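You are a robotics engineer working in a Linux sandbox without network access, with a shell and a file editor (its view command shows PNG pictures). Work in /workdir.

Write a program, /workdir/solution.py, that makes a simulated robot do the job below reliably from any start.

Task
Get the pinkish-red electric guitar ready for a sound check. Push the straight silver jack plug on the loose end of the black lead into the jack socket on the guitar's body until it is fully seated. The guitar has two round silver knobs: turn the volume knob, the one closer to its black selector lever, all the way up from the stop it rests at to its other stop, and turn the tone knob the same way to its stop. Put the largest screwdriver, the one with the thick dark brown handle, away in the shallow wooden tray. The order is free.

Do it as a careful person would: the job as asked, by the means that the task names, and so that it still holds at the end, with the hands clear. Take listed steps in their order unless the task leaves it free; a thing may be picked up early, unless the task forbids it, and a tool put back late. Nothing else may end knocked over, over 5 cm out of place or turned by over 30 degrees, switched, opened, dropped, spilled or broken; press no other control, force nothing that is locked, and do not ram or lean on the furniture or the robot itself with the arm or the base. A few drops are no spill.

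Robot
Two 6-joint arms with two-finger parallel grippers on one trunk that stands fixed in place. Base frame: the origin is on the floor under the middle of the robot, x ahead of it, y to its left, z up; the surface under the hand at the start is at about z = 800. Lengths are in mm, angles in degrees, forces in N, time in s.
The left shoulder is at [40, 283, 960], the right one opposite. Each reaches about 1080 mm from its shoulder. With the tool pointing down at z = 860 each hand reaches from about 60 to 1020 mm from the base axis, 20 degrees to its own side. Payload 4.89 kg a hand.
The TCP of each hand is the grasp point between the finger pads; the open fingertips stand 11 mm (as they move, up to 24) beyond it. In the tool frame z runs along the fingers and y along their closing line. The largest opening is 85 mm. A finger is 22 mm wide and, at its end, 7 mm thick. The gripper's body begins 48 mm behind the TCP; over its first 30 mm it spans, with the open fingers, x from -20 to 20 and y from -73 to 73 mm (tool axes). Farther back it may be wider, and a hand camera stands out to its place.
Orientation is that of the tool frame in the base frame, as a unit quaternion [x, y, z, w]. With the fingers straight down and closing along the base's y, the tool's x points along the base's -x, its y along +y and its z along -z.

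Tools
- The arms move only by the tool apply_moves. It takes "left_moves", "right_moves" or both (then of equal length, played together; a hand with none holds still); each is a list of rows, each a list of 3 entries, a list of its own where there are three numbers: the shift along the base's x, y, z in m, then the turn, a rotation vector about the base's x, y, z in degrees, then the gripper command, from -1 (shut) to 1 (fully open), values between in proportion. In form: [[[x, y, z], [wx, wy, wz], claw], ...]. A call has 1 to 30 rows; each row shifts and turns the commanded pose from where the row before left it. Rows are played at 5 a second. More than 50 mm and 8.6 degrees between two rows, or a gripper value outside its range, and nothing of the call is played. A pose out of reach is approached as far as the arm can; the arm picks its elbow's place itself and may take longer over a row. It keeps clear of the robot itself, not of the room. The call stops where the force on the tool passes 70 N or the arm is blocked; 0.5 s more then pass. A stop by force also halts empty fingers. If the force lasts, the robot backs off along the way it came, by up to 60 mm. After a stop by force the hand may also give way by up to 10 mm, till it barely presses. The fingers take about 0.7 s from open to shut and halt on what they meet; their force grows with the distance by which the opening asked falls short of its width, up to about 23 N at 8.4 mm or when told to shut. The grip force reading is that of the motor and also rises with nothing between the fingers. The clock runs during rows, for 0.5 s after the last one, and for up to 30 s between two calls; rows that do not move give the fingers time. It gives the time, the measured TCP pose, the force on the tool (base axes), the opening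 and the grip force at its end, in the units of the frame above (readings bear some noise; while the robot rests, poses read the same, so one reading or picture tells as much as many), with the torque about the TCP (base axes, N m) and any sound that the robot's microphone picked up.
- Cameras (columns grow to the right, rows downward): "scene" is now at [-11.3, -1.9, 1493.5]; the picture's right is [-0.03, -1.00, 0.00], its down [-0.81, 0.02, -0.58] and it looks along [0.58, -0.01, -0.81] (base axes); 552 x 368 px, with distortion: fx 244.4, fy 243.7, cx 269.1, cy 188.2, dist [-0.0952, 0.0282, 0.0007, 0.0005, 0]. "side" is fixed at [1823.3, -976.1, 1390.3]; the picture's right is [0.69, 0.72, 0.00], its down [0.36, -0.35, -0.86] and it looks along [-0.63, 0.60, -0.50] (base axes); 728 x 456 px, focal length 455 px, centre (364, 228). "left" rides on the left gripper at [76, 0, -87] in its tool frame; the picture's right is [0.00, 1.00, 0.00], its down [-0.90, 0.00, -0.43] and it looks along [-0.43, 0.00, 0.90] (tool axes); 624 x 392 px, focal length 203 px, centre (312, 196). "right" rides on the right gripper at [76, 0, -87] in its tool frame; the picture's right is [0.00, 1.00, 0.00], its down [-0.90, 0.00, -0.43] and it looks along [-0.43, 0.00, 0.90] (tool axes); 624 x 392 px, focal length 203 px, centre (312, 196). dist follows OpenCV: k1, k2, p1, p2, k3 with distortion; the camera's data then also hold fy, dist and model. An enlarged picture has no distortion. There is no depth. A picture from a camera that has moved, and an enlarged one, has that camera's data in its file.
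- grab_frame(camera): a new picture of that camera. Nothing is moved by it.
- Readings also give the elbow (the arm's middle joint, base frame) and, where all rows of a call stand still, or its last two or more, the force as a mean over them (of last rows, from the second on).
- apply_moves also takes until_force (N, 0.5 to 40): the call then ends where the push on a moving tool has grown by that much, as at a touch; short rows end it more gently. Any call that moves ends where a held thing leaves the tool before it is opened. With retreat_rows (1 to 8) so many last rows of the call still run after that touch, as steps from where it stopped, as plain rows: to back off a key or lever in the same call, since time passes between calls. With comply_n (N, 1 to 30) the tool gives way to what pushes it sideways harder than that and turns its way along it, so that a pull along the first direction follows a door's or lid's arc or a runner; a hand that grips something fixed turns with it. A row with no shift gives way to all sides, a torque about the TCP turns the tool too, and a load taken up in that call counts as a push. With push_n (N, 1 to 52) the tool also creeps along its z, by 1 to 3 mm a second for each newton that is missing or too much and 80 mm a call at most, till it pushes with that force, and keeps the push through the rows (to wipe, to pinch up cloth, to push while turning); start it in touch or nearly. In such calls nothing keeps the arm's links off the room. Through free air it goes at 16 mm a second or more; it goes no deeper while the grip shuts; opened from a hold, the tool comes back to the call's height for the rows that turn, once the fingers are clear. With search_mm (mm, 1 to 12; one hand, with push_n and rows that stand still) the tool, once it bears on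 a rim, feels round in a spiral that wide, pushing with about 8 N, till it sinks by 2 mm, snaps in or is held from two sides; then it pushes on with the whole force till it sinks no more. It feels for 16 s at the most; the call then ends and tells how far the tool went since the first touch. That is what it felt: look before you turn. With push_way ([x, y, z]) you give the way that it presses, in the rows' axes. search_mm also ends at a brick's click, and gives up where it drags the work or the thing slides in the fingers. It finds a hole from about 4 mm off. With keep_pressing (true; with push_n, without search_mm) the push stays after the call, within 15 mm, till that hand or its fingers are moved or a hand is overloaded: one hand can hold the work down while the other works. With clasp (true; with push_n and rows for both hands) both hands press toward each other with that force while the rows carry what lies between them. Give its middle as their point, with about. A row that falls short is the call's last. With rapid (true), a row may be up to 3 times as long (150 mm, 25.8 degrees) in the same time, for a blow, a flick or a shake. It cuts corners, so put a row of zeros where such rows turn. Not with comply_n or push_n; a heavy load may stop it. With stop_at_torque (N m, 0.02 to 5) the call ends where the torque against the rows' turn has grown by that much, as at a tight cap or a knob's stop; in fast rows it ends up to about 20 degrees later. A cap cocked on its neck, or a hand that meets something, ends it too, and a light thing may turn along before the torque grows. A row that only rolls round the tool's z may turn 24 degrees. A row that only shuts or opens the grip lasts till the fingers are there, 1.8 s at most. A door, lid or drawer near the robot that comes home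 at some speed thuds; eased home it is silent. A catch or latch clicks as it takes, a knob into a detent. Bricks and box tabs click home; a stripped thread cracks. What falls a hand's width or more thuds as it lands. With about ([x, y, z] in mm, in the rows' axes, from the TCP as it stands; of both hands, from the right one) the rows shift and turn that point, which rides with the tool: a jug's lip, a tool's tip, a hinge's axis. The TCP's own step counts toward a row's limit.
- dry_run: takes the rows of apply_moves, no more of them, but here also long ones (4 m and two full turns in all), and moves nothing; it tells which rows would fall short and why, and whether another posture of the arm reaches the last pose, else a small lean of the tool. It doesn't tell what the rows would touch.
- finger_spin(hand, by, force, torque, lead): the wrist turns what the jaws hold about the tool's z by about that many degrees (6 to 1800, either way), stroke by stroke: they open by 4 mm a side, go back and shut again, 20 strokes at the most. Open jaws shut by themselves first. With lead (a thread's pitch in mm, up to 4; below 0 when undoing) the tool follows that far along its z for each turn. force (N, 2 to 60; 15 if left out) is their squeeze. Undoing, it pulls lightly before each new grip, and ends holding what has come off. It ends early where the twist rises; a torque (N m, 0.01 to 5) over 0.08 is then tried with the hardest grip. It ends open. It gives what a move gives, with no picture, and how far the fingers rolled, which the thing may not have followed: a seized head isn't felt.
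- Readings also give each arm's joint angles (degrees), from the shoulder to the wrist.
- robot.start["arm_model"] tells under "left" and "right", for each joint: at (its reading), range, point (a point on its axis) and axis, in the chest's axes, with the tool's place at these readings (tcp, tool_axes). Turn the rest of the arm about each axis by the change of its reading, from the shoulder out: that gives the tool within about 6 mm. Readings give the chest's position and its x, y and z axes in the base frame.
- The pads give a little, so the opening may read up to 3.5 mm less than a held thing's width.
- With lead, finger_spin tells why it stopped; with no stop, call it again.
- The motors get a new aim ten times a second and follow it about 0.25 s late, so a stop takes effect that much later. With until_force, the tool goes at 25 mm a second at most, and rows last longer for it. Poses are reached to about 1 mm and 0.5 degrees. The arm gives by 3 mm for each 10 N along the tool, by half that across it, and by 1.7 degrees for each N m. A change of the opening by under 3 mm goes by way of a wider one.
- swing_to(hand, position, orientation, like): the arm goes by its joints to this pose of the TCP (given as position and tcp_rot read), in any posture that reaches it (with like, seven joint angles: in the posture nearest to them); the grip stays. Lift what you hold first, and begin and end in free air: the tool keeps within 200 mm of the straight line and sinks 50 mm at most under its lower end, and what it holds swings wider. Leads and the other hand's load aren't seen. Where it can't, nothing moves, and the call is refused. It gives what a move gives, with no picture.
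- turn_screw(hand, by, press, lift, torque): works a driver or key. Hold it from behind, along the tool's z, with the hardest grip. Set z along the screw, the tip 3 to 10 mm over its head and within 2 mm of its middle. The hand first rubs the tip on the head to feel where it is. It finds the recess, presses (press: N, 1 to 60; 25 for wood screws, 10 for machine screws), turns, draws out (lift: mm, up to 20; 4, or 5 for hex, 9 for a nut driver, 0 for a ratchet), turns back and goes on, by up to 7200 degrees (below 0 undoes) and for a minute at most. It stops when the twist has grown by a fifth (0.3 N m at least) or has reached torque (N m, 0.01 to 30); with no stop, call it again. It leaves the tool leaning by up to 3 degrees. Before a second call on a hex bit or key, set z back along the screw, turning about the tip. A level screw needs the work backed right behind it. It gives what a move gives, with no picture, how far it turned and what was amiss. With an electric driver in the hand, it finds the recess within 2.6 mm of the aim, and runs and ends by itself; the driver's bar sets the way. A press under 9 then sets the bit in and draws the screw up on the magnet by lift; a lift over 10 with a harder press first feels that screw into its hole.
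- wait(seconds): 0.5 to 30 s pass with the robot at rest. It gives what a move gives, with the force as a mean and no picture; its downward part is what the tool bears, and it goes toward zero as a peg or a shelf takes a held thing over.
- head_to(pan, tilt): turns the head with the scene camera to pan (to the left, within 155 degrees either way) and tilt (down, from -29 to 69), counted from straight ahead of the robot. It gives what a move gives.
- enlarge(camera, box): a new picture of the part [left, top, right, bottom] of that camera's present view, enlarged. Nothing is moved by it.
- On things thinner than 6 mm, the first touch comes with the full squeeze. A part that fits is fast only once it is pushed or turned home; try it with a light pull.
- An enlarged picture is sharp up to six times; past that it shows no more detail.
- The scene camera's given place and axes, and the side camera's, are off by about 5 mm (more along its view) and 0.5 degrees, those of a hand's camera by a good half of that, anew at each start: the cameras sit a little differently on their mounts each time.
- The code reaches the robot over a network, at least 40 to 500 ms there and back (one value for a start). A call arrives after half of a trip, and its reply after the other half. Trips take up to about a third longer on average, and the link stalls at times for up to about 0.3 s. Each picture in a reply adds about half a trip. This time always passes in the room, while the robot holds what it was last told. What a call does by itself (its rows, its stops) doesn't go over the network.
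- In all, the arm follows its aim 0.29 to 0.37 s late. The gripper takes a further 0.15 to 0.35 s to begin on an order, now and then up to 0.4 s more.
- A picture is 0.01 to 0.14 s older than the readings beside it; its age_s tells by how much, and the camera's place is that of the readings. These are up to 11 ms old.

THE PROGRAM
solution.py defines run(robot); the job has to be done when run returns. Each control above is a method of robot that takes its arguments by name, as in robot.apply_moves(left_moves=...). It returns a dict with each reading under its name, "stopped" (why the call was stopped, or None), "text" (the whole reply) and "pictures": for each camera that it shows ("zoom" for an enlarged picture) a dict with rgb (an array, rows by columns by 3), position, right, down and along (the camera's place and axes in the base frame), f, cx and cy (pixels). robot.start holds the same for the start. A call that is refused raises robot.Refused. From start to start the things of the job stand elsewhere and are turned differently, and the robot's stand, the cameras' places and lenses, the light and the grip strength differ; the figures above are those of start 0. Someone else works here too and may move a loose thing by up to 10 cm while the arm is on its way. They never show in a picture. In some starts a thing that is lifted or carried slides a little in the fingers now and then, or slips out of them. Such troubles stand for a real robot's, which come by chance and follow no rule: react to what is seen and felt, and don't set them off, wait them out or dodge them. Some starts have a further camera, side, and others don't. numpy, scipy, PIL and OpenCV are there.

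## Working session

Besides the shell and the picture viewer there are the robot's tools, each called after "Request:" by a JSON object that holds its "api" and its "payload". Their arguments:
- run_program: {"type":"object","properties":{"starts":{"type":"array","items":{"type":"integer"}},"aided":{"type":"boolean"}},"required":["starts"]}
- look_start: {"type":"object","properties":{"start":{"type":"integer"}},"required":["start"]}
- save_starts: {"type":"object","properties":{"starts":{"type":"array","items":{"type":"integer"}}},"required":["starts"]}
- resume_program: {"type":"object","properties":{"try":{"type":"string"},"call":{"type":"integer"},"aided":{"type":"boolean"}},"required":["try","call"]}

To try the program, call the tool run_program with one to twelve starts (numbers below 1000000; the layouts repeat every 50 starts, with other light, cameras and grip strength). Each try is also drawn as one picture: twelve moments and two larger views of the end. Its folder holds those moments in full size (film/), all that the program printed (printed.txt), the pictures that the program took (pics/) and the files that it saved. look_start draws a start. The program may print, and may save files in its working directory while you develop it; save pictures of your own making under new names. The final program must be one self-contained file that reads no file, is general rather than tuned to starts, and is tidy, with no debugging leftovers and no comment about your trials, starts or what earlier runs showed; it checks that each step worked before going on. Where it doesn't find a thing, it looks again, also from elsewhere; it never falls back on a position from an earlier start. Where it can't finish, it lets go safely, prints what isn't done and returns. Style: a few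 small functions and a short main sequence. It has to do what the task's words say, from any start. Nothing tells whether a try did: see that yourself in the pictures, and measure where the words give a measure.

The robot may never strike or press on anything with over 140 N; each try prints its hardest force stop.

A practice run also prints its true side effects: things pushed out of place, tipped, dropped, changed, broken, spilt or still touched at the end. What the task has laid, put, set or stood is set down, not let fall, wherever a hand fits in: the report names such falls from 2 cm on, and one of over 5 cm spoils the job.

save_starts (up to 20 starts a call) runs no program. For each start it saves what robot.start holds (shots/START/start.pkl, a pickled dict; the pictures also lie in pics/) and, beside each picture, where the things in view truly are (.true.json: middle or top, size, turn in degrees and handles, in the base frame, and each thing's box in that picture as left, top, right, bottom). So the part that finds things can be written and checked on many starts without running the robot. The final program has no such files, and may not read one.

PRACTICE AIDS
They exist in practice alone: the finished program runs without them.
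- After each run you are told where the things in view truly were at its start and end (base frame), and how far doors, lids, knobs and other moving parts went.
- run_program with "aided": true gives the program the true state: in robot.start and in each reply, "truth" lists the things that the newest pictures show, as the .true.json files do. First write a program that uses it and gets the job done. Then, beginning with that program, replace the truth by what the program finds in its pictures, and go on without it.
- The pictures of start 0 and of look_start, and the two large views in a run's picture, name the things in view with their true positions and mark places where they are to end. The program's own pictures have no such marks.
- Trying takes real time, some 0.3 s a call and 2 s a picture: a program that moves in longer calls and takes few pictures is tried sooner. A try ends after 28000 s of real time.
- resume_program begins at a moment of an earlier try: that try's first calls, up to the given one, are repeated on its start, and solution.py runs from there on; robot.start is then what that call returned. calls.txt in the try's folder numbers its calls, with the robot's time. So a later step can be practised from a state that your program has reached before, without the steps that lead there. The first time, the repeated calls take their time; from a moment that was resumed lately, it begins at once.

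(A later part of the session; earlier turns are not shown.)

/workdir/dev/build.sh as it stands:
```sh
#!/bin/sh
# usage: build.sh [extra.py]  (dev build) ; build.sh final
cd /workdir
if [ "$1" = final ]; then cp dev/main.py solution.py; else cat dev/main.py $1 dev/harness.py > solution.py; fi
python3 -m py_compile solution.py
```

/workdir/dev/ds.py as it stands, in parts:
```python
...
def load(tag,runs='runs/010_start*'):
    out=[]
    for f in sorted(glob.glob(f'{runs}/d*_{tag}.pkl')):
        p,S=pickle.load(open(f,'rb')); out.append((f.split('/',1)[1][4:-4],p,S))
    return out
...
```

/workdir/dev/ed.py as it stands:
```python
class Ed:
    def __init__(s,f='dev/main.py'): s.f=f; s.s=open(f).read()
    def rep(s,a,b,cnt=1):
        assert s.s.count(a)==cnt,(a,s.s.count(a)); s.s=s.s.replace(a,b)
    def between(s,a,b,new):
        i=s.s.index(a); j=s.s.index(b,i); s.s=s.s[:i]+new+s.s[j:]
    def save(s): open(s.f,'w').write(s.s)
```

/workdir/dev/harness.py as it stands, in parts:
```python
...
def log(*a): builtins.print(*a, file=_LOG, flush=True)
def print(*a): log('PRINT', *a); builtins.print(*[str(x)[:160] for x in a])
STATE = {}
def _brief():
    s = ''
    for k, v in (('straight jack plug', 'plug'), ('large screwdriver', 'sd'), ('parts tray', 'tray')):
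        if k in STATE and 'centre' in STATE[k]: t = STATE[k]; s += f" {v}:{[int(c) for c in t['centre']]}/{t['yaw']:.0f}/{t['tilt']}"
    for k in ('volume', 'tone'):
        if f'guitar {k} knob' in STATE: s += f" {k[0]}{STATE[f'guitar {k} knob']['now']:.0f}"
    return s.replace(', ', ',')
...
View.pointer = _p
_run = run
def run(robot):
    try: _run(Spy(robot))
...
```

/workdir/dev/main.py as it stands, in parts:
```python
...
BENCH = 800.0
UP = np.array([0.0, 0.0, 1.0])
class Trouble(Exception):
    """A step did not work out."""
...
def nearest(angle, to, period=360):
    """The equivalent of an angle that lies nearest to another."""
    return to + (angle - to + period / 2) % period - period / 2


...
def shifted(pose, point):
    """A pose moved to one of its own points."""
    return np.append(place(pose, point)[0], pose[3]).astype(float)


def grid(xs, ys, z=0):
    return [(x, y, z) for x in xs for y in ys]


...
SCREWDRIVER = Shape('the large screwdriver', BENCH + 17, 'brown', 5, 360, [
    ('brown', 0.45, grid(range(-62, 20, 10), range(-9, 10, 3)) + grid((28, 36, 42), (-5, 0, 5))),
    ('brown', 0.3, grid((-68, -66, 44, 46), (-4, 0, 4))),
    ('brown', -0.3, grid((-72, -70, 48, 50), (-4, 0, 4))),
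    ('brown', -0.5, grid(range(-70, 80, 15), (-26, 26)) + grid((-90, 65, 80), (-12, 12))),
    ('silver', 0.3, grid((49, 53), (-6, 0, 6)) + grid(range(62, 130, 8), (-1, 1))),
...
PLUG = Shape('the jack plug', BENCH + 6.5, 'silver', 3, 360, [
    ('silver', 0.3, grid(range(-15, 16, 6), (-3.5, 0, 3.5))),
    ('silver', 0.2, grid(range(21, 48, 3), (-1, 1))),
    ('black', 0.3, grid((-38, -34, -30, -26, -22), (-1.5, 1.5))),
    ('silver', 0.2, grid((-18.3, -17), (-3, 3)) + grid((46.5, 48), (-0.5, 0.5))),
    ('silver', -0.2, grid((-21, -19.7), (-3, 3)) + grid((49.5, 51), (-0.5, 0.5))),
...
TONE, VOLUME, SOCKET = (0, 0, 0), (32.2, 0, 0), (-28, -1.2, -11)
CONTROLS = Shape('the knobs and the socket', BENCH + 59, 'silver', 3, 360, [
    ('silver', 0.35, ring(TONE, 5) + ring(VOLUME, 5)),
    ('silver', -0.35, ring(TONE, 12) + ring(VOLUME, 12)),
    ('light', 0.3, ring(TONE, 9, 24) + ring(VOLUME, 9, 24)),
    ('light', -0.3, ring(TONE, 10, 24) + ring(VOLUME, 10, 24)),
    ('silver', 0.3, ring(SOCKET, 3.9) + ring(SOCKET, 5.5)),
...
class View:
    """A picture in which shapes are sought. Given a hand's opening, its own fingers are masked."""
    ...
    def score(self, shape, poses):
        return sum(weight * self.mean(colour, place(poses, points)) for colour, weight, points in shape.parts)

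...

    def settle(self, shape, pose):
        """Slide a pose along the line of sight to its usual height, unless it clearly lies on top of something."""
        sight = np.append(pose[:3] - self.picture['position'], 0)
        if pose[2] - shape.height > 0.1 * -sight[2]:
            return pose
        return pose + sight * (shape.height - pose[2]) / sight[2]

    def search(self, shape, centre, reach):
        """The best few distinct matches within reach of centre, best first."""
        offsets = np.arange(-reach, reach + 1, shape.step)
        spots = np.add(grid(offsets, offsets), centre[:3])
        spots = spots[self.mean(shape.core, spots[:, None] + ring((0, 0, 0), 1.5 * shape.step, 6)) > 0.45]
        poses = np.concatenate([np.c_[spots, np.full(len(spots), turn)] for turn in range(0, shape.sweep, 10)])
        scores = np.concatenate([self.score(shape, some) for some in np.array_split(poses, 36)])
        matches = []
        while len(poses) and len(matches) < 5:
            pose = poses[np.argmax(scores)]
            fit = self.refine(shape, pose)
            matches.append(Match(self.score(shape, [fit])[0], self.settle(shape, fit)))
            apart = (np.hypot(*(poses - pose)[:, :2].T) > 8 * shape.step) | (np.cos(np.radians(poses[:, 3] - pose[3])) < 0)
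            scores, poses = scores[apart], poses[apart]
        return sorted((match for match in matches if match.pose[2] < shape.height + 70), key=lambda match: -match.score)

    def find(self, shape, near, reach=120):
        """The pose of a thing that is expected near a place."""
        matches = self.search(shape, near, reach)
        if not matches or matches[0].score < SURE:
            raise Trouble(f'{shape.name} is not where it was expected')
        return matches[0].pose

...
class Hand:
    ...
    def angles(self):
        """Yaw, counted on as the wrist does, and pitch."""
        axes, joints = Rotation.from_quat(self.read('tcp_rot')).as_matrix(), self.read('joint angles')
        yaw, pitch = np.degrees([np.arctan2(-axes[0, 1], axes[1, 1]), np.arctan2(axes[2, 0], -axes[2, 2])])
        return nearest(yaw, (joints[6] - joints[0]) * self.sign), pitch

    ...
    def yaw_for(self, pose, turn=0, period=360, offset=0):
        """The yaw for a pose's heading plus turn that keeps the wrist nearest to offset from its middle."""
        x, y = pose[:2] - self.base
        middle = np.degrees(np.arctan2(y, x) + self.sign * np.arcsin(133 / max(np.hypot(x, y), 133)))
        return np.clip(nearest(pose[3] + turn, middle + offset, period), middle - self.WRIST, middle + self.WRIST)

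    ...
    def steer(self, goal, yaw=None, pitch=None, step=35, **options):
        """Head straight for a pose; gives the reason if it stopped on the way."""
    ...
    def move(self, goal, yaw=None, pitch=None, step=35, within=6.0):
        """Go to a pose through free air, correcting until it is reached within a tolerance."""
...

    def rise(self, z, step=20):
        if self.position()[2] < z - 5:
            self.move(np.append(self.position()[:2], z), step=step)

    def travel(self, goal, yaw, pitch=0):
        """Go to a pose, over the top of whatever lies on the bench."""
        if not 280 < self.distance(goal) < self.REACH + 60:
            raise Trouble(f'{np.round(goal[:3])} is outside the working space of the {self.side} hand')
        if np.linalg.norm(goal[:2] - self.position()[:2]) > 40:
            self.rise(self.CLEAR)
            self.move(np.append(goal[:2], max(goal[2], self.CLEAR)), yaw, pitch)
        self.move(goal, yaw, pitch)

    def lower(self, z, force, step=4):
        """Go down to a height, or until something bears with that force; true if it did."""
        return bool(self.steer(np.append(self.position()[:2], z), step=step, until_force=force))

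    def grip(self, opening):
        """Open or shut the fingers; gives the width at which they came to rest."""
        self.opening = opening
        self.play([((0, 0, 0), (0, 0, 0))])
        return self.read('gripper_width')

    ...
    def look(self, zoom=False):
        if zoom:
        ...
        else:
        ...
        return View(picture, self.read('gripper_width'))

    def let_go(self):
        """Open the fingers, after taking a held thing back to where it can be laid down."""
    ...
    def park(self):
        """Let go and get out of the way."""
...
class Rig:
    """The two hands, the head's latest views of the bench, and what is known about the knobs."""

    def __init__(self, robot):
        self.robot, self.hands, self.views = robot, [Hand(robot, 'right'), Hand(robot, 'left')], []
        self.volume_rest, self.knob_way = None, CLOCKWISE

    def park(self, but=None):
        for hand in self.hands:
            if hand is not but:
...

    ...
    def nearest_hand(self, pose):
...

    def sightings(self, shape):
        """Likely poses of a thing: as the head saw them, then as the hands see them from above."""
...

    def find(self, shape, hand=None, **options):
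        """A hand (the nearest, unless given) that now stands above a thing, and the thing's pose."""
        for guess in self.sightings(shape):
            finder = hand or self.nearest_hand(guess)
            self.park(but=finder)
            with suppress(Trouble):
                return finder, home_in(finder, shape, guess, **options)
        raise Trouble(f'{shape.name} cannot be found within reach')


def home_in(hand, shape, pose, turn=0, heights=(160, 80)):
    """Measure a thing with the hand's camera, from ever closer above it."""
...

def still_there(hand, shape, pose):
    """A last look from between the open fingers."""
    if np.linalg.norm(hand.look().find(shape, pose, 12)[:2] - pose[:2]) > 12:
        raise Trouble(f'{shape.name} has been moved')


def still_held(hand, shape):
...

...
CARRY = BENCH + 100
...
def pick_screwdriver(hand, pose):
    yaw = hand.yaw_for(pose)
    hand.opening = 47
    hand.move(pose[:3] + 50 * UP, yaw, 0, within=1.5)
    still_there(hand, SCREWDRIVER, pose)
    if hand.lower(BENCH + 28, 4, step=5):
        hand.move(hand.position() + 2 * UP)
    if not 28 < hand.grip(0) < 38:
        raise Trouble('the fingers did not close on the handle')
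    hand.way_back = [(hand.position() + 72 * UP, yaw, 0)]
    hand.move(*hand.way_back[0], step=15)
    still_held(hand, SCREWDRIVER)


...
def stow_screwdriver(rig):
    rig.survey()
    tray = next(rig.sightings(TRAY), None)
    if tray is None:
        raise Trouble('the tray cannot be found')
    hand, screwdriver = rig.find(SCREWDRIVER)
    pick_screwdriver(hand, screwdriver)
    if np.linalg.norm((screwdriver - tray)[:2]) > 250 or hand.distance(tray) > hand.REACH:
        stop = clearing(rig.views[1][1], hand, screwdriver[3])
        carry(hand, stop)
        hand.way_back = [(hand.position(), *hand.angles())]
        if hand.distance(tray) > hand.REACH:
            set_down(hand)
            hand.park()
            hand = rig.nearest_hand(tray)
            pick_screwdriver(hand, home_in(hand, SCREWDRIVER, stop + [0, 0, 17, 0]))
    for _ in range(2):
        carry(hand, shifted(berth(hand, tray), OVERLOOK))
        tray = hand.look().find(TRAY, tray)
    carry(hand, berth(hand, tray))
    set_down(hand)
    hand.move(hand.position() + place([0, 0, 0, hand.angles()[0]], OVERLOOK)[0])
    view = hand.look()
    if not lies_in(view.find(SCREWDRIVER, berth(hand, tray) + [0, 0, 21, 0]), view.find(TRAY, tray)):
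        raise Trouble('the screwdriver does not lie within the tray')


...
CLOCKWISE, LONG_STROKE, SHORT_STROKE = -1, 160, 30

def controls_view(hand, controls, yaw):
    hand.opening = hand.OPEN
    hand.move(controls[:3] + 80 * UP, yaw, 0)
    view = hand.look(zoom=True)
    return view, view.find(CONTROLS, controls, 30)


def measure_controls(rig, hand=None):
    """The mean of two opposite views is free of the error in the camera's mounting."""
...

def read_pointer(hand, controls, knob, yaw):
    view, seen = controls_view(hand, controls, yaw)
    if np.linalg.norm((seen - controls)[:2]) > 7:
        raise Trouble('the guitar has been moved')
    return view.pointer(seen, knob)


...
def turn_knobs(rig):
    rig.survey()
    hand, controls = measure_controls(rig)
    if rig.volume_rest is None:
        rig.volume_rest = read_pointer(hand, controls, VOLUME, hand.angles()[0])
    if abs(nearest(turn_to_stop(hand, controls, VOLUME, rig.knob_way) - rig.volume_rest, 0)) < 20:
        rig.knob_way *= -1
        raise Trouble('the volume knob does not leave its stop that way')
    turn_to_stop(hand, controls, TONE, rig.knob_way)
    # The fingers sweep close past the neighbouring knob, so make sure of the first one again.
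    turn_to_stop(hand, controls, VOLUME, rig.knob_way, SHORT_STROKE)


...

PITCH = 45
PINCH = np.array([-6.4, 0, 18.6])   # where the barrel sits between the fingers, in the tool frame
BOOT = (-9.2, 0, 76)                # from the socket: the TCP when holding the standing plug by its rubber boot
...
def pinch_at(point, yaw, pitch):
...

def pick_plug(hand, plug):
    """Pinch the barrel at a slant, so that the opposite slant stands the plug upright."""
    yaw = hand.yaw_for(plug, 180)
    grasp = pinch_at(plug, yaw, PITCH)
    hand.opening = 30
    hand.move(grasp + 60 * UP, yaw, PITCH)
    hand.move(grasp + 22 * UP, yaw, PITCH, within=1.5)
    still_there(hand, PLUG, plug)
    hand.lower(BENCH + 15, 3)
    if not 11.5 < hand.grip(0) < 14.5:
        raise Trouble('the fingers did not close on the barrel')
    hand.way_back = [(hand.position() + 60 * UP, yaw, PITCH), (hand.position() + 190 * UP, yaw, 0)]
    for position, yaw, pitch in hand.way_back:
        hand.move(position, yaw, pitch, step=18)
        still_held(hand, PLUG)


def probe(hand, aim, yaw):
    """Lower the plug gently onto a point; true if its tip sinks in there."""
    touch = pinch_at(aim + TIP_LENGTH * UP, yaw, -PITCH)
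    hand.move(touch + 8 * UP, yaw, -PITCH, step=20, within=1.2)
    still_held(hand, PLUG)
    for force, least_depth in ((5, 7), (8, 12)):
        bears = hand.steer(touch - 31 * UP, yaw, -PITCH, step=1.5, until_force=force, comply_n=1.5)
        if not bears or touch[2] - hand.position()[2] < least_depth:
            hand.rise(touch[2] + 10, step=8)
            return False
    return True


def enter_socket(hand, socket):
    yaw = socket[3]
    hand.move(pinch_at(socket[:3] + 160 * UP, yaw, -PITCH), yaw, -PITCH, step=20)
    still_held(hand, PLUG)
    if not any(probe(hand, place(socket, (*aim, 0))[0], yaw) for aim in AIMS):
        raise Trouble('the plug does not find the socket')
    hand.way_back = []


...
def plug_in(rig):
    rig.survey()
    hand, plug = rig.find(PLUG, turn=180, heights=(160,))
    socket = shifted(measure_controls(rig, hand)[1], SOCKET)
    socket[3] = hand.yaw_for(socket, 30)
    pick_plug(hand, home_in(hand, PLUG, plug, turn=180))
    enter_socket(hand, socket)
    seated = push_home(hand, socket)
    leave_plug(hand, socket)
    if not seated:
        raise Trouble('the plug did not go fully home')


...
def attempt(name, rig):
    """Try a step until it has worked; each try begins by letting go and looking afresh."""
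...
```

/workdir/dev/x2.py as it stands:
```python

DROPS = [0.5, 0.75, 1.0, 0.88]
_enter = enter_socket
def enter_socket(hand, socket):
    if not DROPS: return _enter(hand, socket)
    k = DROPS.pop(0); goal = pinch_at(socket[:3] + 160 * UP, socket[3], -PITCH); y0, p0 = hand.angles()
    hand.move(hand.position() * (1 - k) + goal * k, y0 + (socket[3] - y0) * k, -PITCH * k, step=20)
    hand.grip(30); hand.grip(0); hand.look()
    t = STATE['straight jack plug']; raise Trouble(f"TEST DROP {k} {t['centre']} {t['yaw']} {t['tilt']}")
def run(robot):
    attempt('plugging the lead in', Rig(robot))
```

View /workdir/start0/pics/000_side.png

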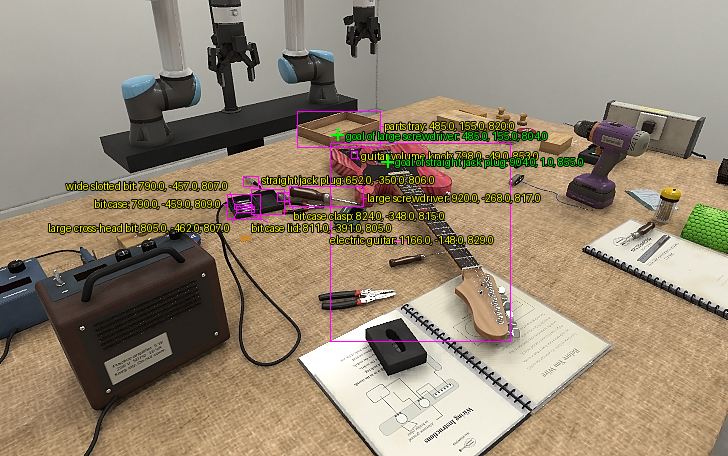

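```bash
cd /workdir; cat > /tmp/e.py <<'E'
import sys; sys.path.insert(0,'dev')
from ed import Ed
e=Ed()
e.between('    def settle(self, shape, pose):','    def search(self','''    def slide(self, pose, z):
        """A pose moved along the line of sight to another height."""
        sight = np.append(pose[:3] - self.picture['position'], 0)
        return pose + sight * (z - pose[2]) / sight[2]

    def settle(self, shape, pose):
        """Slide a pose to its usual height, unless it clearly lies on top of something."""
        raised = pose[2] - shape.height > 0.1 * (self.picture['position'][2] - pose[2])
        return pose if raised else self.slide(pose, shape.height)

''')
e.between('    def rise(self, z, step=20):','    def travel(self','''    def rise(self, z, step=20):
        """Go straight up towards a height, as far as the arm reaches."""
        if self.position()[2] < z - 5 and self.steer(np.append(self.position()[:2], z), step=step):
            raise Trouble(self.reply['stopped'])

''')
e.between('    def find(self, shape, hand=None, **options):','def still_there(','''    def find(self, shape, hand=None):
        """A hand (the nearest, unless given) that now stands above a thing, and the thing's pose."""
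        for guess in self.sightings(shape):
            finder = hand or self.nearest_hand(guess)
            self.park(but=finder)
            with suppress(Trouble):
                return finder, measure(finder, shape, guess)
        raise Trouble(f'{shape.name} cannot be found within reach')


def look_down(hand, shape, pose, yaw, height=80):
    """A view of a thing from above, and the thing's pose in that view."""
    hand.opening = hand.OPEN
    hand.travel(pose[:3] + height * UP, yaw)
    zoom = shape is CONTROLS and height <= 80
    view = hand.look(zoom)
    return view, view.find(shape, pose, 30 if zoom else 120)


def measure(hand, shape, guess):
    """The mean of two opposite views is free of the error in the camera's mounting; their parallax gives the height."""
    pose = look_down(hand, shape, guess, hand.yaw_for(guess, 0, 180, -90), 160)[1]
    looks = [look_down(hand, shape, pose, hand.yaw_for(pose, 0, 180, offset)) for offset in (-90, 90)]
    pairs = [[view.slide(seen, shape.height + rise) for view, seen in looks] for rise in range(-16, 70, 2)]
    first, second = min(pairs, key=lambda pair: np.linalg.norm((pair[1] - pair[0])[:2]))
    second[3] = nearest(second[3], first[3])
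    if np.linalg.norm((second - first)[:2]) > 16 or abs(second[3] - first[3]) > 8:
        raise Trouble(f'two views of {shape.name} disagree')
    pose = (first + second) / 2
    if pose[2] < shape.height + 22:
        pose[2] = shape.height
    return pose


''')
e.rep('''    hand.opening = 47
    hand.move(pose[:3] + 50 * UP, yaw, 0, within=1.5)
''','''    hand.opening = 47
    hand.move(pose[:3] + 80 * UP, yaw, 0)
    hand.move(pose[:3] + 50 * UP, yaw, 0, within=1.5)
''')
e.rep("pick_screwdriver(hand, home_in(hand, SCREWDRIVER, stop + [0, 0, 17, 0]))","pick_screwdriver(hand, measure(hand, SCREWDRIVER, stop + [0, 0, 17, 0]))")
e.between('def controls_view(','def read_pointer(','')
e.rep("    view, seen = controls_view(hand, controls, yaw)\n","    view, seen = look_down(hand, CONTROLS, controls, yaw)\n")
e.rep("hand, controls = measure_controls(rig)","hand, controls = rig.find(CONTROLS)")
e.between('def pick_plug(','def probe(','''def pick_plug(hand, plug, pitch):
    yaw = hand.yaw_for(plug, 180, 360 if pitch else 180)
    grasp = pinch_at(plug, yaw, pitch)
    hand.opening = 30
    hand.travel(grasp + 60 * UP, yaw, pitch)
    hand.move(grasp + 22 * UP, yaw, pitch, within=1.5)
    still_there(hand, PLUG, plug)
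    hand.lower(BENCH + 15, 3)
    if not 11.5 < hand.grip(0) < 14.5:
        raise Trouble('the fingers did not close on the barrel')
    hand.way_back = [(hand.position() + 60 * UP, yaw, pitch), (np.append(grasp[:2], BENCH + 215), yaw, 0)]
    for position, yaw, pitch in hand.way_back:
        hand.move(position, yaw, pitch, step=18)
        still_held(hand, PLUG)


def find_plug(rig):
    """The hand for the plug, and its pose. If it has fallen on the way, it is first taken back to where it lay."""
    hand, plug = rig.find(PLUG, rig.plug_hand)
    if rig.plug_hand is None:
        rig.plug_hand, rig.plug_rest = hand, plug
    if np.linalg.norm((plug - rig.plug_rest)[:2]) > 120:
        pick_plug(hand, plug, 0)
        yaw = hand.angles()[0] + nearest(rig.plug_rest[3] - plug[3], 0)
        hand.way_back = [(rig.plug_rest[:3] + height * UP, yaw, 0) for height in (60, 200)]
        hand.let_go()
        plug = measure(hand, PLUG, rig.plug_rest)
    return hand, plug


''')
e.between('''    hand, plug = rig.find(PLUG, turn=180''','    enter_socket(hand, socket)\n    seated','''    hand, plug = find_plug(rig)
    socket = shifted(rig.find(CONTROLS, hand)[1], SOCKET)
    socket[3] = hand.yaw_for(socket, 30)
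    pick_plug(hand, plug, PITCH)
''')
e.rep("PITCH = 45\n","PITCH = 45                          # pinched at this slant, the plug stands upright at the opposite one\n")
e.rep("        self.volume_rest, self.knob_way = None, CLOCKWISE\n","        self.volume_rest, self.knob_way = None, CLOCKWISE\n        self.plug_hand = self.plug_rest = None\n")
e.rep("and what is known about the knobs.","and what is known about the knobs and the plug.")
e.save()
h=Ed('dev/harness.py')
h.rep("_run = run\n","""_measure = measure
def measure(hand, shape, guess):
    p = _measure(hand, shape, guess); log('   MEASURE', shape.name, np.round(p, 1).tolist(), _brief()); return p
_run = run
""")
h.save()
E
python3 /tmp/e.py && dev/build.sh dev/x2.py; grep -n "home_in\|controls_view" dev/main.py
```

```text
(no output)
```

Request:
{"api": "run_program", "payload": {"starts": [23,24], "aided": true}}

```text
start 23: the program ran to its end; ended at 1039 s after 397 calls; force stops 0; side effects: guitar jack was dropped, not set down; picture: runs/018_start23/film.png
truly, at the start (base frame, mm): straight jack plug middle [652.0, -400.0, 806.0], turned -90.0 degrees; electric guitar middle [1166.0, -198.0, 829.0], turned -30.0 degrees; guitar volume knob middle [798.0, -99.0, 853.0], turned to 0.0 degrees (shut 0.0, open 300.0); guitar tone knob middle [770.0, -83.0, 853.0], turned to 150.0 degrees (shut 0.0, open 300.0); large screwdriver middle [920.0, -318.0, 817.0], turned 24.0 degrees; parts tray top [531.0, 153.0, 804.0], turned 180.0 degrees; parts tray middle [531.0, 153.0, 820.0], turned 180.0 degrees; hex key middle [483.0, 191.0, 806.0], turned -177.0 degrees; bit case clasp middle [824.0, -398.0, 815.0], turned to -0.0 degrees (shut 90.0, open 0.0); narrow slotted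 bit middle [762.0, -498.0, 807.0], turned -107.0 degrees; bit case lid middle [811.0, -441.0, 805.0], turned to 0.0 degrees (shut 180.0, open 0.0); small cross-head bit middle [776.0, -503.0, 807.0], turned -107.0 degrees; wide slotted bit middle [790.0, -507.0, 807.0], turned -107.0 degrees; bit case middle [790.0, -509.0, 809.0], turned -107.0 degrees; large cross-head bit middle [805.0, -512.0, 807.0], turned -107.0 degrees; diagonal pliers middle [892.0, -378.0, 805.0], turned -131.0 degrees
truly, at the end (base frame, mm): straight jack plug middle [709.0, -69.0, 850.0], turned -113.0 degrees; electric guitar middle [1166.0, -198.0, 829.0], turned -30.0 degrees; guitar volume knob middle [798.0, -99.0, 853.0], turned to 0.0 degrees (shut 0.0, open 300.0); guitar tone knob middle [770.0, -83.0, 853.0], turned to 150.0 degrees (shut 0.0, open 300.0); large screwdriver middle [920.0, -318.0, 817.0], turned 24.0 degrees; parts tray top [531.0, 153.0, 804.0], turned 180.0 degrees; neck pickup middle [997.0, -103.0, 848.0], slid to -0.0 (shut -3.0, open 2.0); parts tray middle [531.0, 153.0, 820.0], turned 180.0 degrees; bit case clasp middle [824.0, -398.0, 815.0], turned to -0.0 degrees (shut 90.0, open 0.0); sanding block middle [730.0, 660.0, 815.0], turned -10.0 degrees; hex key middle [483.0, 191.0, 806.0], turned -177.0 degrees; diagonal pliers middle [892.0, -378.0, 805.0], turned -131.0 degrees; bit case lid middle [811.0, -441.0, 805.0], turned to 0.0 degrees (shut 180.0, open 0.0); diagonal pliers handle middle [910.0, -407.0, 805.0], turned to 0.0 degrees (shut 0.0, open -24.0); ash test board middle [790.0, 520.0, 821.0], turned 0.0 degrees
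truly, parts that move: guitar volume knob turns from 0 (shut) to 300 (open) degrees: 0 at the start, 0 to 0 on the way, 0 at the end; guitar tone knob turns from 0 (shut) to 300 (open) degrees: 150 at the start, 150 to 150 on the way, 150 at the end; bit case clasp turns from 90 (shut) to 0 (open) degrees: -0 at the start, -0 to -0 on the way, -0 at the end; bit case lid turns from 180 (shut) to 0 (open) degrees: 0 at the start, 0 to 0 on the way, 0 at the end; diagonal pliers handle turns from 0 (shut) to -24 (open) degrees: 0 at the start, 0 to 0 on the way, 0 at the end; pickup selector switch turns from -28 (shut) to 28 (open) degrees: -28 at the start, -28 to -28 on the way, -28 at the end; neck pickup slides from -3 (shut) to 2 (open) mm: -0 at the start, -0 to -0 on the way, -0 at the end; tuner key slides from 0 (shut) to 2 (open) mm: -0 at the start, -0 to -0 on the way, -0 at the end
While plugging the lead in: TEST DROP 0.5 [717.0, -197.0, 807.0] -108.0 90
While plugging the lead in: the jack plug has been moved
While plugging the lead in: the jack plug has been moved
While plugging the lead in: the jack plug has been moved
While plugging the lead in: the jack plug has slipped out
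While plugging the lead in: TEST DROP 0.75 [732.0, -128.0, 849.0] -112.0 90
While plugging the lead in: TEST DROP 1.0 [739.0, -29.0, 852.0] -119.0 74
While plugging the lead in: the jack plug has been moved
While plugging the lead in: TEST DROP 0.88 [715.0, -71.0, 850.0] -114.0 90
While plugging the lead in: stopped in row 5 (right hand): the held thing left the tool; the commanded pose is now the measured one

start 24: the program ran to its end; ended at 824 s after 351 calls; force stops 0; side effects: none; picture: runs/018_start24/film.png
truly, at the start (base frame, mm): straight jack plug middle [602.0, -300.0, 806.0], turned -90.0 degrees; electric guitar middle [1116.0, -98.0, 829.0], turned -30.0 degrees; guitar volume knob middle [748.0, 1.0, 853.0], turned to 0.0 degrees (shut 0.0, open 300.0); guitar tone knob middle [720.0, 17.0, 853.0], turned to 150.0 degrees (shut 0.0, open 300.0); large screwdriver middle [870.0, -218.0, 817.0], turned 24.0 degrees; parts tray top [447.0, 257.0, 804.0], turned -20.0 degrees; hex key middle [479.0, 205.0, 806.0], turned -16.0 degrees; bit case clasp middle [774.0, -298.0, 815.0], turned to -0.0 degrees (shut 90.0, open 0.0); parts tray middle [447.0, 257.0, 820.0], turned -20.0 degrees; narrow slotted bit middle [712.0, -398.0, 807.0], turned -107.0 degrees; bit case lid middle [761.0, -341.0, 805.0], turned to 0.0 degrees (shut 180.0, open 0.0); small cross-head bit middle [726.0, -403.0, 807.0], turned -107.0 degrees; wide slotted bit middle [741.0, -407.0, 807.0], turned -107.0 degrees; bit case middle [740.0, -409.0, 809.0], turned -107.0 degrees; large cross-head bit middle [755.0, -412.0, 807.0], turned -107.0 degrees; hex bit middle [769.0, -416.0, 807.0], turned -107.0 degrees
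truly, at the end (base frame, mm): straight jack plug middle [703.0, 55.0, 850.0], turned -117.0 degrees; electric guitar middle [1116.0, -98.0, 829.0], turned -30.0 degrees; guitar volume knob middle [748.0, 1.0, 853.0], turned to 0.0 degrees (shut 0.0, open 300.0); guitar tone knob middle [720.0, 17.0, 853.0], turned to 150.0 degrees (shut 0.0, open 300.0); large screwdriver middle [870.0, -218.0, 817.0], turned 24.0 degrees; parts tray top [447.0, 257.0, 804.0], turned -20.0 degrees; pickup selector switch middle [778.0, -13.0, 858.0], turned to -28.0 degrees (shut -28.0, open 28.0); neck pickup middle [947.0, -3.0, 848.0], slid to -0.0 (shut -3.0, open 2.0); hex key middle [479.0, 205.0, 806.0], turned -16.0 degrees; parts tray middle [447.0, 257.0, 820.0], turned -20.0 degrees; bit case clasp middle [774.0, -298.0, 815.0], turned to -0.0 degrees (shut 90.0, open 0.0); diagonal pliers middle [843.0, -278.0, 805.0], turned -131.0 degrees; diagonal pliers handle middle [860.0, -307.0, 805.0], turned to 0.0 degrees (shut 0.0, open -24.0); sanding block middle [680.0, 760.0, 815.0], turned -10.0 degrees; ash test board middle [740.0, 620.0, 821.0], turned 0.0 degrees; bit case lid middle [761.0, -341.0, 805.0], turned to 0.0 degrees (shut 180.0, open 0.0)
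truly, parts that move: guitar volume knob turns from 0 (shut) to 300 (open) degrees: 0 at the start, 0 to 0 on the way, 0 at the end; guitar tone knob turns from 0 (shut) to 300 (open) degrees: 150 at the start, 150 to 150 on the way, 150 at the end; bit case clasp turns from 90 (shut) to 0 (open) degrees: -0 at the start, -0 to -0 on the way, -0 at the end; bit case lid turns from 180 (shut) to 0 (open) degrees: 0 at the start, 0 to 0 on the way, 0 at the end; pickup selector switch turns from -28 (shut) to 28 (open) degrees: -28 at the start, -28 to -28 on the way, -28 at the end; diagonal pliers handle turns from 0 (shut) to -24 (open) degrees: 0 at the start, 0 to 0 on the way, 0 at the end; neck pickup slides from -3 (shut) to 2 (open) mm: -0 at the start, -0 to -0 on the way, -0 at the end; tuner key slides from 0 (shut) to 2 (open) mm: -0 at the start, -0 to -0 on the way, -0 at the end
While plugging the lead in: TEST DROP 0.5 [669.0, -97.0, 807.0] -108.0 90
While plugging the lead in: TEST DROP 0.75 [672.0, -32.0, 848.0] -112.0 90
While plugging the lead in: the jack plug has been moved
While plugging the lead in: the jack plug has been moved
While plugging the lead in: the jack plug has been moved
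While plugging the lead in: TEST DROP 1.0 [703.0, 55.0, 850.0] -117.0 90
While plugging the lead in: the jack plug is not where it was expected
While plugging the lead in: the jack plug is not where it was expected
While plugging the lead in: the jack plug has been moved
While plugging the lead in: the jack plug has been moved
```

```bash
cd /workdir; for s in 23 24; do grep "MEASURE the jack\|PRINT\|jack plu 12 " runs/018_start$s/log.txt | cut -c1-130 | sed 's/ sd:.*//'; done
```

```text
   MEASURE the jack plug [658.4, -399.5, 806.5, 179.0]  plug:[652,-400,806]/-90/90
   search jack plu 12 0.94[660.3,-400.4,806.5,179.6] 0.32[659.3,-400.2,806.5,1.1] 0.3s
PRINT While plugging the lead in: TEST DROP 0.5 [717.0, -197.0, 807.0] -108.0 90
   MEASURE the jack plug [726.1, -199.5, 806.5, 161.6]  plug:[717,-197,807]/-108/90
   search jack plu 12 0.83[737.5,-204.5,806.5,162.2] 0.53[723.3,-200.1,806.5,341.8] 0.4s
PRINT While plugging the lead in: the jack plug has been moved
   MEASURE the jack plug [724.3, -198.8, 806.5, 161.0]  plug:[717,-197,807]/-108/90
   search jack plu 12 0.80[735.6,-204.2,806.5,162.2] 0.54[713.8,-197.4,806.5,341.7] 0.6s
PRINT While plugging the lead in: the jack plug has been moved
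   MEASURE the jack plug [724.4, -198.6, 806.5, 161.0]  plug:[717,-197,807]/-108/90
   search jack plu 12 0.77[736.2,-204.4,806.5,162.7] 0.55[713.9,-197.5,806.5,341.6] 0.6s
PRINT While plugging the lead in: the jack plug has been moved
   MEASURE the jack plug [725.9, -199.3, 806.5, 161.1]  plug:[717,-197,807]/-108/90
   search jack plu 12 0.79[735.1,-204.2,806.5,162.4] 0.56[713.5,-197.3,806.5,341.7] 0.7s
   MEASURE the jack plug [660.1, -392.7, 806.5, 173.5]  plug:[654,-393,806]/-96/90
   search jack plu 12 0.93[662.1,-393.8,806.5,174.0] 0.39[645.1,-392.5,806.5,348.3] 0.4s
PRINT While plugging the lead in: the jack plug has slipped out
   MEASURE the jack plug [650.4, -391.1, 806.5, 173.2]  plug:[644,-391,807]/-97/90
   search jack plu 12 0.94[652.2,-392.5,806.5,173.4] 0.34[654.9,-392.6,822.7,353.5] 0.5s
PRINT While plugging the lead in: TEST DROP 0.75 [732.0, -128.0, 849.0] -112.0 90
   MEASURE the jack plug [738.3, -130.8, 860.5, 157.7]  plug:[732,-128,849]/-112/90
   search jack plu 12 0.84[737.3,-131.6,856.6,157.4] 0.47[762.0,-141.8,806.5,336.8] 0.5s
   MEASURE the jack plug [658.8, -393.9, 806.5, 174.3]  plug:[652,-394,806]/-95/90
   search jack plu 12 0.95[660.9,-394.9,806.5,174.4] 0.36[661.3,-395.1,806.5,354.6] 0.4s
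PRINT While plugging the lead in: TEST DROP 1.0 [739.0, -29.0, 852.0] -119.0 74
   MEASURE the jack plug [735.1, -24.9, 846.5, 148.5]  plug:[739,-29,852]/-119/74
   search jack plu 12 0.64[753.8,-38.7,853.7,148.2] 0.40[771.3,-48.8,806.5,330.6] 0.2s
PRINT While plugging the lead in: the jack plug has been moved
   MEASURE the jack plug [746.0, -32.8, 864.5, 149.4]  plug:[738,-29,852]/-119/74
   search jack plu 12 0.73[742.2,-32.9,864.2,146.3] 0.6s
   MEASURE the jack plug [649.5, -396.0, 806.5, 171.3]  plug:[643,-396,806]/-98/90
   search jack plu 12 0.92[651.2,-397.3,806.5,172.0] 0.37[633.6,-394.9,806.5,345.8] 0.4s
PRINT While plugging the lead in: TEST DROP 0.88 [715.0, -71.0, 850.0] -114.0 90
   MEASURE the jack plug [721.1, -73.4, 858.5, 156.2]  plug:[715,-71,850]/-114/90
   search jack plu 12 0.76[720.4,-74.1,860.2,156.3] 0.33[732.3,-81.7,806.5,335.9] 0.6s
PRINT While plugging the lead in: stopped in row 5 (right hand): the held thing left the tool; the commanded pose is now the measu
   MEASURE the jack plug [608.4, -300.7, 806.5, 179.5]  plug:[602,-300,806]/-90/90
   search jack plu 12 0.92[601.3,-300.5,806.5,179.8] 0.31[597.9,-300.4,806.5,1.4] 0.4s
PRINT While plugging the lead in: TEST DROP 0.5 [669.0, -97.0, 807.0] -108.0 90
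   MEASURE the jack plug [675.0, -99.9, 806.5, 161.1]  plug:[669,-97,807]/-108/90
   search jack plu 12 0.72[676.4,-100.9,806.5,162.6] 0.48[666.4,-97.9,806.5,342.5] 0.4s
   MEASURE the jack plug [612.0, -296.0, 806.5, 174.0]  plug:[605,-294,806]/-96/90
   search jack plu 12 0.94[604.8,-294.8,806.5,174.4] 0.39[576.9,-290.8,806.5,350.8] 0.5s
PRINT While plugging the lead in: TEST DROP 0.75 [672.0, -32.0, 848.0] -112.0 90
   MEASURE the jack plug [677.7, -34.8, 840.5, 157.9]  plug:[672,-32,848]/-112/90
   search jack plu 12 0.75[706.5,-46.7,806.5,157.7] 0.38[708.8,-48.5,806.5,341.0] 0.4s
PRINT While plugging the lead in: the jack plug has been moved
   MEASURE the jack plug [677.8, -35.0, 840.5, 157.7]  plug:[672,-32,848]/-112/90
   search jack plu 12 0.76[709.4,-48.6,806.5,158.7] 0.39[705.6,-47.7,806.5,340.4] 0.5s
PRINT While plugging the lead in: the jack plug has been moved
   MEASURE the jack plug [678.8, -35.3, 838.5, 157.7]  plug:[672,-32,848]/-112/90
   search jack plu 12 0.76[711.3,-49.4,806.5,158.7] 0.44[695.1,-41.5,806.5,337.1] 0.5s
PRINT While plugging the lead in: the jack plug has been moved
   MEASURE the jack plug [678.0, -35.0, 840.5, 158.0]  plug:[672,-32,848]/-112/90
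   search jack plu 12 0.81[674.8,-34.0,847.8,157.4] 0.38[694.0,-42.3,806.5,339.3] 0.4s
   MEASURE the jack plug [609.3, -295.9, 806.5, 175.1]  plug:[603,-294,806]/-95/90
   search jack plu 12 0.93[602.5,-294.8,806.5,175.6] 0.40[574.2,-294.2,806.5,-0.8] 0.3s
PRINT While plugging the lead in: TEST DROP 1.0 [703.0, 55.0, 850.0] -117.0 90
   MEASURE the jack plug [709.7, 50.0, 846.5, 152.5]  plug:[703,55,850]/-117/90
   search jack plu 12 0.60[706.0,51.5,847.9,152.5] 0.27[736.5,35.7,806.5,354.8] 0.6s
PRINT While plugging the lead in: the jack plug is not where it was expected
   MEASURE the jack plug [711.8, 49.7, 842.5, 152.9]  plug:[703,55,850]/-117/90
   search jack plu 12 0.58[714.6,47.7,837.1,151.8] 0.25[726.4,44.2,838.6,-2.2] 0.5s
PRINT While plugging the lead in: the jack plug is not where it was expected
   MEASURE the jack plug [711.3, 50.0, 842.5, 152.9]  plug:[703,55,850]/-117/90
   search jack plu 12 0.64[722.1,44.1,827.1,152.3] 0.28[741.3,32.3,806.5,362.3] 0.6s
PRINT While plugging the lead in: the jack plug has been moved
   MEASURE the jack plug [711.7, 49.3, 844.5, 152.8]  plug:[703,55,850]/-117/90
   search jack plu 12 0.63[736.1,37.3,806.5,152.6] 0.30[710.6,57.4,868.4,12.7] 0.5s
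PRINT While plugging the lead in: the jack plug has been moved
```

```bash
cd /workdir; cat > dev/t12.py <<'E'
import sys; sys.path.insert(0,'dev')
import pickle,glob,numpy as np,cv2
import main as M
np.set_printoptions(suppress=True,linewidth=200)
R={'plug':[], 'raised':[], 'sd':[]}
for f in sorted(glob.glob('runs/01[5678]_*/d*_still_there.pkl')):
    p,S=pickle.load(open(f,'rb')); t=S['straight jack plug']; s=S['large screwdriver']
    dp=np.linalg.norm((p['position']-t['centre'])[:2]); ds=np.linalg.norm((p['position']-s['centre'])[:2])
    if dp<ds: shape=M.PLUG; o=M.shifted(np.r_[t['centre'],t['yaw']-90],(-7,0,0)); op=30; k='plug' if o[2]<815 else 'raised'
    else: shape=M.SCREWDRIVER; o=M.shifted(np.r_[s['centre'],s['yaw']],(-42,0,0)); op=47; k='sd'
    v=M.View(p,op); off=np.arange(-9,10); row=[]
    for d in [(0,0),(15,0),(-15,0),(22,0),(-22,0),(35,0),(-35,0),(0,15),(0,22)]:
        q=M.shifted(o,(*d,0)); row.append(v.score(shape,q+[(x,y,0,0) for x,y,_ in M.grid(off,off)]).max())
    R[k].append(row)
for k,r in R.items():
    r=np.array(r); print(k,len(r)); print(np.round([r.min(0),np.median(r,0),r.max(0)],2)); print(np.round(np.sort(r[:,0])[:6],2))
E
python3 dev/t12.py
```

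```text
plug 32
[[0.61 0.38 0.41 0.22 0.32 0.14 0.21 0.   0.  ]
 [0.83 0.65 0.63 0.52 0.5  0.28 0.33 0.05 0.  ]
 [0.92 0.84 0.71 0.65 0.59 0.42 0.41 0.52 0.09]]
[0.61 0.63 0.65 0.65 0.68 0.72]
raised 13
[[0.49 0.31 0.27 0.23 0.14 0.16 0.03 0.2  0.  ]
 [0.67 0.55 0.48 0.31 0.37 0.21 0.25 0.27 0.09]
 [0.78 0.7  0.74 0.51 0.55 0.29 0.34 0.44 0.27]]
[0.49 0.52 0.54 0.56 0.57 0.57]
sd 25
[[0.56 0.51 0.36 0.43 0.31 0.37 0.25 0.19 0.07]
 [0.72 0.71 0.44 0.58 0.42 0.45 0.32 0.54 0.3 ]
 [0.86 0.86 0.58 0.7  0.49 0.55 0.43 0.76 0.47]]
[0.56 0.57 0.58 0.6  0.62 0.67]
```

```bash
cd /workdir; cat > /tmp/e.py <<'E'
import sys; sys.path.insert(0,'dev')
from ed import Ed
e=Ed()
e.rep('''    if np.linalg.norm(hand.look().find(shape, pose, 12)[:2] - pose[:2]) > 12:
''','''    view = hand.look()
    if np.linalg.norm((view.slide(view.find(shape, pose, 12), pose[2]) - pose)[:2]) > 16:
''')
e.save()
E
python3 /tmp/e.py
cat > dev/x3.py <<'E'

DROPS = [0.15, 0.35, 0.6, 0.8, 'tray1', 'tray2']
_carry = carry
def carry(hand, pose):
    if not DROPS: return _carry(hand, pose)
    k = DROPS[0]; goal = np.append(pose[:2], max(CARRY, hand.position()[2] - 30)); y0 = hand.angles()[0]; y1 = hand.yaw_for(pose)
    far = np.linalg.norm((goal - hand.position())[:2]) > 60
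    if isinstance(k, str):
        t = np.array(STATE['parts tray']['centre'][:2]) if 'centre' in STATE['parts tray'] else None
        if np.linalg.norm(goal[:2] - t) > 80: return _carry(hand, pose)
        k = 0.6 if k == 'tray1' else 1.0
    DROPS.pop(0)
    hand.move(hand.position() * (1 - k) + goal * k, y0 + (y1 - y0) * k, 0, step=25)
    hand.grip(50); hand.grip(0); hand.look()
    t = STATE['large screwdriver']; raise Trouble(f"TEST DROP {k} {t['centre']} {t['yaw']} {t['tilt']}")
def run(robot):
    attempt('putting the screwdriver away', Rig(robot))
E
dev/build.sh dev/x3.py
```

```text
(no output)
```

Request:
{"api": "run_program", "payload": {"starts": [31,32], "aided": true}}

```text
start 31: the program crashed; ended at 380 s after 193 calls; force stops 0; side effects: driver big is still touched; picture: runs/019_start31/film.png
truly, at the start (base frame, mm): straight jack plug middle [602.0, -400.0, 806.0], turned -90.0 degrees; electric guitar middle [1116.0, -198.0, 829.0], turned -30.0 degrees; guitar volume knob middle [748.0, -99.0, 853.0], turned to 0.0 degrees (shut 0.0, open 300.0); guitar tone knob middle [720.0, -83.0, 853.0], turned to 150.0 degrees (shut 0.0, open 300.0); large screwdriver middle [870.0, -318.0, 817.0], turned 24.0 degrees; parts tray top [455.0, 218.0, 804.0], turned 168.0 degrees; parts tray middle [455.0, 218.0, 820.0], turned 168.0 degrees; bit case clasp middle [774.0, -398.0, 815.0], turned to -0.0 degrees (shut 90.0, open 0.0); hex key middle [416.0, 265.0, 806.0], turned 171.0 degrees; bit case lid middle [761.0, -441.0, 805.0], turned to 0.0 degrees (shut 180.0, open 0.0); narrow slotted bit middle [712.0, -498.0, 807.0], turned -107.0 degrees; small cross-head bit middle [726.0, -503.0, 807.0], turned -107.0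 degrees; wide slotted bit middle [740.0, -507.0, 807.0], turned -107.0 degrees; pickup selector switch middle [777.0, -113.0, 858.0], turned to -28.0 degrees (shut -28.0, open 28.0); bit case middle [740.0, -509.0, 809.0], turned -107.0 degrees; large cross-head bit middle [755.0, -512.0, 807.0], turned -107.0 degrees
truly, at the end (base frame, mm): straight jack plug middle [602.0, -400.0, 806.0], turned -90.0 degrees; electric guitar middle [1116.0, -198.0, 829.0], turned -30.0 degrees; guitar volume knob middle [748.0, -99.0, 853.0], turned to 0.0 degrees (shut 0.0, open 300.0); guitar tone knob middle [720.0, -83.0, 853.0], turned to 150.0 degrees (shut 0.0, open 300.0); large screwdriver middle [523.0, -232.0, 888.0], turned -17.0 degrees; parts tray top [455.0, 218.0, 804.0], turned 168.0 degrees; pickup selector switch middle [777.0, -113.0, 858.0], turned to -28.0 degrees (shut -28.0, open 28.0); bit case clasp middle [774.0, -398.0, 815.0], turned to -0.0 degrees (shut 90.0, open 0.0); bit case lid middle [761.0, -441.0, 805.0], turned to 0.0 degrees (shut 180.0, open 0.0); sanding block middle [680.0, 660.0, 815.0], turned -10.0 degrees; narrow slotted bit middle [712.0, -498.0, 807.0], turned -107.0 degrees; small cross-head bit middle [726.0, -503.0, 807.0], turned -107.0 degrees; wide slotted bit middle [740.0, -507.0, 807.0], turned -107.0 degrees; diagonal pliers middle [842.0, -378.0, 805.0], turned -131.0 degrees; bit case middle [740.0, -509.0, 809.0], turned -107.0 degrees; ash test board middle [740.0, 520.0, 821.0], turned 0.0 degrees
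truly, parts that move: guitar volume knob turns from 0 (shut) to 300 (open) degrees: 0 at the start, 0 to 0 on the way, 0 at the end; guitar tone knob turns from 0 (shut) to 300 (open) degrees: 150 at the start, 150 to 150 on the way, 150 at the end; bit case clasp turns from 90 (shut) to 0 (open) degrees: -0 at the start, -0 to -0 on the way, -0 at the end; bit case lid turns from 180 (shut) to 0 (open) degrees: 0 at the start, 0 to 0 on the way, 0 at the end; pickup selector switch turns from -28 (shut) to 28 (open) degrees: -28 at the start, -28 to -28 on the way, -28 at the end; diagonal pliers handle turns from 0 (shut) to -24 (open) degrees: 0 at the start, 0 to 0 on the way, 0 at the end; tuner key slides from 0 (shut) to 2 (open) mm: -0 at the start, -0 to -0 on the way, -0 at the end; neck pickup slides from -3 (shut) to 2 (open) mm: -0 at the start, -0 to -0 on the way, -0 at the end
While putting the screwdriver away: TEST DROP 0.15 [818.0, -279.0, 831.0] 24.0 15
While putting the screwdriver away: TEST DROP 0.35 [723.0, -209.0, 817.0] 15.0 45
While putting the screwdriver away: TEST DROP 0.6 [606.0, -123.0, 837.0] 33.0 46
While putting the screwdriver away: TEST DROP 0.8 [548.0, -76.0, 817.0] 44.0 45
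While putting the screwdriver away: stopped in row 5 (right hand): the held thing left the tool; the commanded pose is now the measured one
Traceback (most recent call last):
  File "solution.py", line 745, in run
    try: _run(Spy(robot))
         ~~~~^^^^^^^^^^^^
  File "solution.py", line 695, in run
    attempt('putting the screwdriver away', Rig(robot))
    ~~~~~~~^^^^^^^^^^^^^^^^^^^^^^^^^^^^^^^^^^^^^^^^^^^^
  File "solution.py", line 668, in attempt
    STEPS[name](rig)
    ~~~~~~~~~~~^^^^^
  File "solution.py", line 495, in stow_screwdriver
    carry(hand, shifted(berth(hand, tray), OVERLOOK))
    ~~~~~^^^^^^^^^^^^^^^^^^^^^^^^^^^^^^^^^^^^^^^^^^^^
  File "solution.py", line 688, in carry
    if np.linalg.norm(goal[:2] - t) > 80: return _carry(hand, pose)
                      ~~~~~~~~~^~~
TypeError: unsupported operand type(s) for -: 'float' and 'NoneType'

start 32: the program crashed; ended at 382 s after 187 calls; force stops 0; side effects: driver big is still touched; picture: runs/019_start32/film.png
truly, at the start (base frame, mm): straight jack plug middle [652.0, -300.0, 806.0], turned -90.0 degrees; electric guitar middle [1166.0, -98.0, 829.0], turned -30.0 degrees; guitar volume knob middle [798.0, 1.0, 853.0], turned to 0.0 degrees (shut 0.0, open 300.0); guitar tone knob middle [770.0, 17.0, 853.0], turned to 150.0 degrees (shut 0.0, open 300.0); large screwdriver middle [920.0, -218.0, 817.0], turned 24.0 degrees; parts tray top [518.0, 180.0, 804.0], turned -180.0 degrees; parts tray middle [518.0, 180.0, 820.0], turned -180.0 degrees; hex key middle [470.0, 218.0, 806.0], turned -176.0 degrees; narrow slotted bit middle [762.0, -398.0, 807.0], turned -107.0 degrees; bit case clasp middle [824.0, -298.0, 815.0], turned to -0.0 degrees (shut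 90.0, open 0.0); small cross-head bit middle [776.0, -403.0, 807.0], turned -107.0 degrees; bit case lid middle [811.0, -341.0, 805.0], turned to 0.0 degrees (shut 180.0, open 0.0); wide slotted bit middle [791.0, -407.0, 807.0], turned -107.0 degrees; bit case middle [790.0, -409.0, 809.0], turned -107.0 degrees
truly, at the end (base frame, mm): straight jack plug middle [652.0, -300.0, 806.0], turned -90.0 degrees; electric guitar middle [1166.0, -98.0, 829.0], turned -30.0 degrees; guitar volume knob middle [798.0, 1.0, 853.0], turned to 0.0 degrees (shut 0.0, open 300.0); guitar tone knob middle [770.0, 17.0, 853.0], turned to 150.0 degrees (shut 0.0, open 300.0); large screwdriver middle [621.0, -203.0, 889.0], turned -4.0 degrees; parts tray top [518.0, 180.0, 804.0], turned -180.0 degrees; bit case clasp middle [824.0, -298.0, 815.0], turned to -0.0 degrees (shut 90.0, open 0.0); narrow slotted bit middle [762.0, -398.0, 807.0], turned -107.0 degrees; bit case lid middle [811.0, -341.0, 805.0], turned to 0.0 degrees (shut 180.0, open 0.0); small cross-head bit middle [776.0, -403.0, 807.0], turned -107.0 degrees; wide slotted bit middle [791.0, -407.0, 807.0], turned -107.0 degrees; bit case middle [790.0, -409.0, 809.0], turned -107.0 degrees; large cross-head bit middle [805.0, -412.0, 807.0], turned -107.0 degrees; diagonal pliers middle [893.0, -278.0, 805.0], turned -131.0 degrees; hex bit middle [819.0, -416.0, 807.0], turned -107.0 degrees; diagonal pliers handle middle [910.0, -307.0, 805.0], turned to 0.0 degrees (shut 0.0, open -24.0)
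truly, parts that move: guitar volume knob turns from 0 (shut) to 300 (open) degrees: 0 at the start, 0 to 0 on the way, 0 at the end; guitar tone knob turns from 0 (shut) to 300 (open) degrees: 150 at the start, 150 to 150 on the way, 150 at the end; bit case clasp turns from 90 (shut) to 0 (open) degrees: -0 at the start, -0 to -0 on the way, -0 at the end; bit case lid turns from 180 (shut) to 0 (open) degrees: 0 at the start, 0 to 0 on the way, 0 at the end; diagonal pliers handle turns from 0 (shut) to -24 (open) degrees: 0 at the start, 0 to 0 on the way, 0 at the end; tuner key slides from 0 (shut) to 2 (open) mm: -0 at the start, -0 to -0 on the way, -0 at the end; pickup selector switch turns from -28 (shut) to 28 (open) degrees: -28 at the start, -28 to -28 on the way, -28 at the end
While putting the screwdriver away: TEST DROP 0.15 [865.0, -191.0, 817.0] 17.0 45
While putting the screwdriver away: TEST DROP 0.35 [758.0, -153.0, 817.0] 19.0 13
While putting the screwdriver away: TEST DROP 0.6 [631.0, -79.0, 817.0] 6.0 167
While putting the screwdriver away: TEST DROP 0.8 [560.0, -184.0, 817.0] -4.0 103
While putting the screwdriver away: the large screwdriver is not where it was expected
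Traceback (most recent call last):
  File "solution.py", line 745, in run
    try: _run(Spy(robot))
         ~~~~^^^^^^^^^^^^
  File "solution.py", line 695, in run
    attempt('putting the screwdriver away', Rig(robot))
    ~~~~~~~^^^^^^^^^^^^^^^^^^^^^^^^^^^^^^^^^^^^^^^^^^^^
  File "solution.py", line 668, in attempt
    STEPS[name](rig)
    ~~~~~~~~~~~^^^^^
  File "solution.py", line 487, in stow_screwdriver
    carry(hand, stop)
    ~~~~~^^^^^^^^^^^^
  File "solution.py", line 688, in carry
    if np.linalg.norm(goal[:2] - t) > 80: return _carry(hand, pose)
                      ~~~~~~~~~^~~
TypeError: unsupported operand type(s) for -: 'float' and 'NoneType'
```

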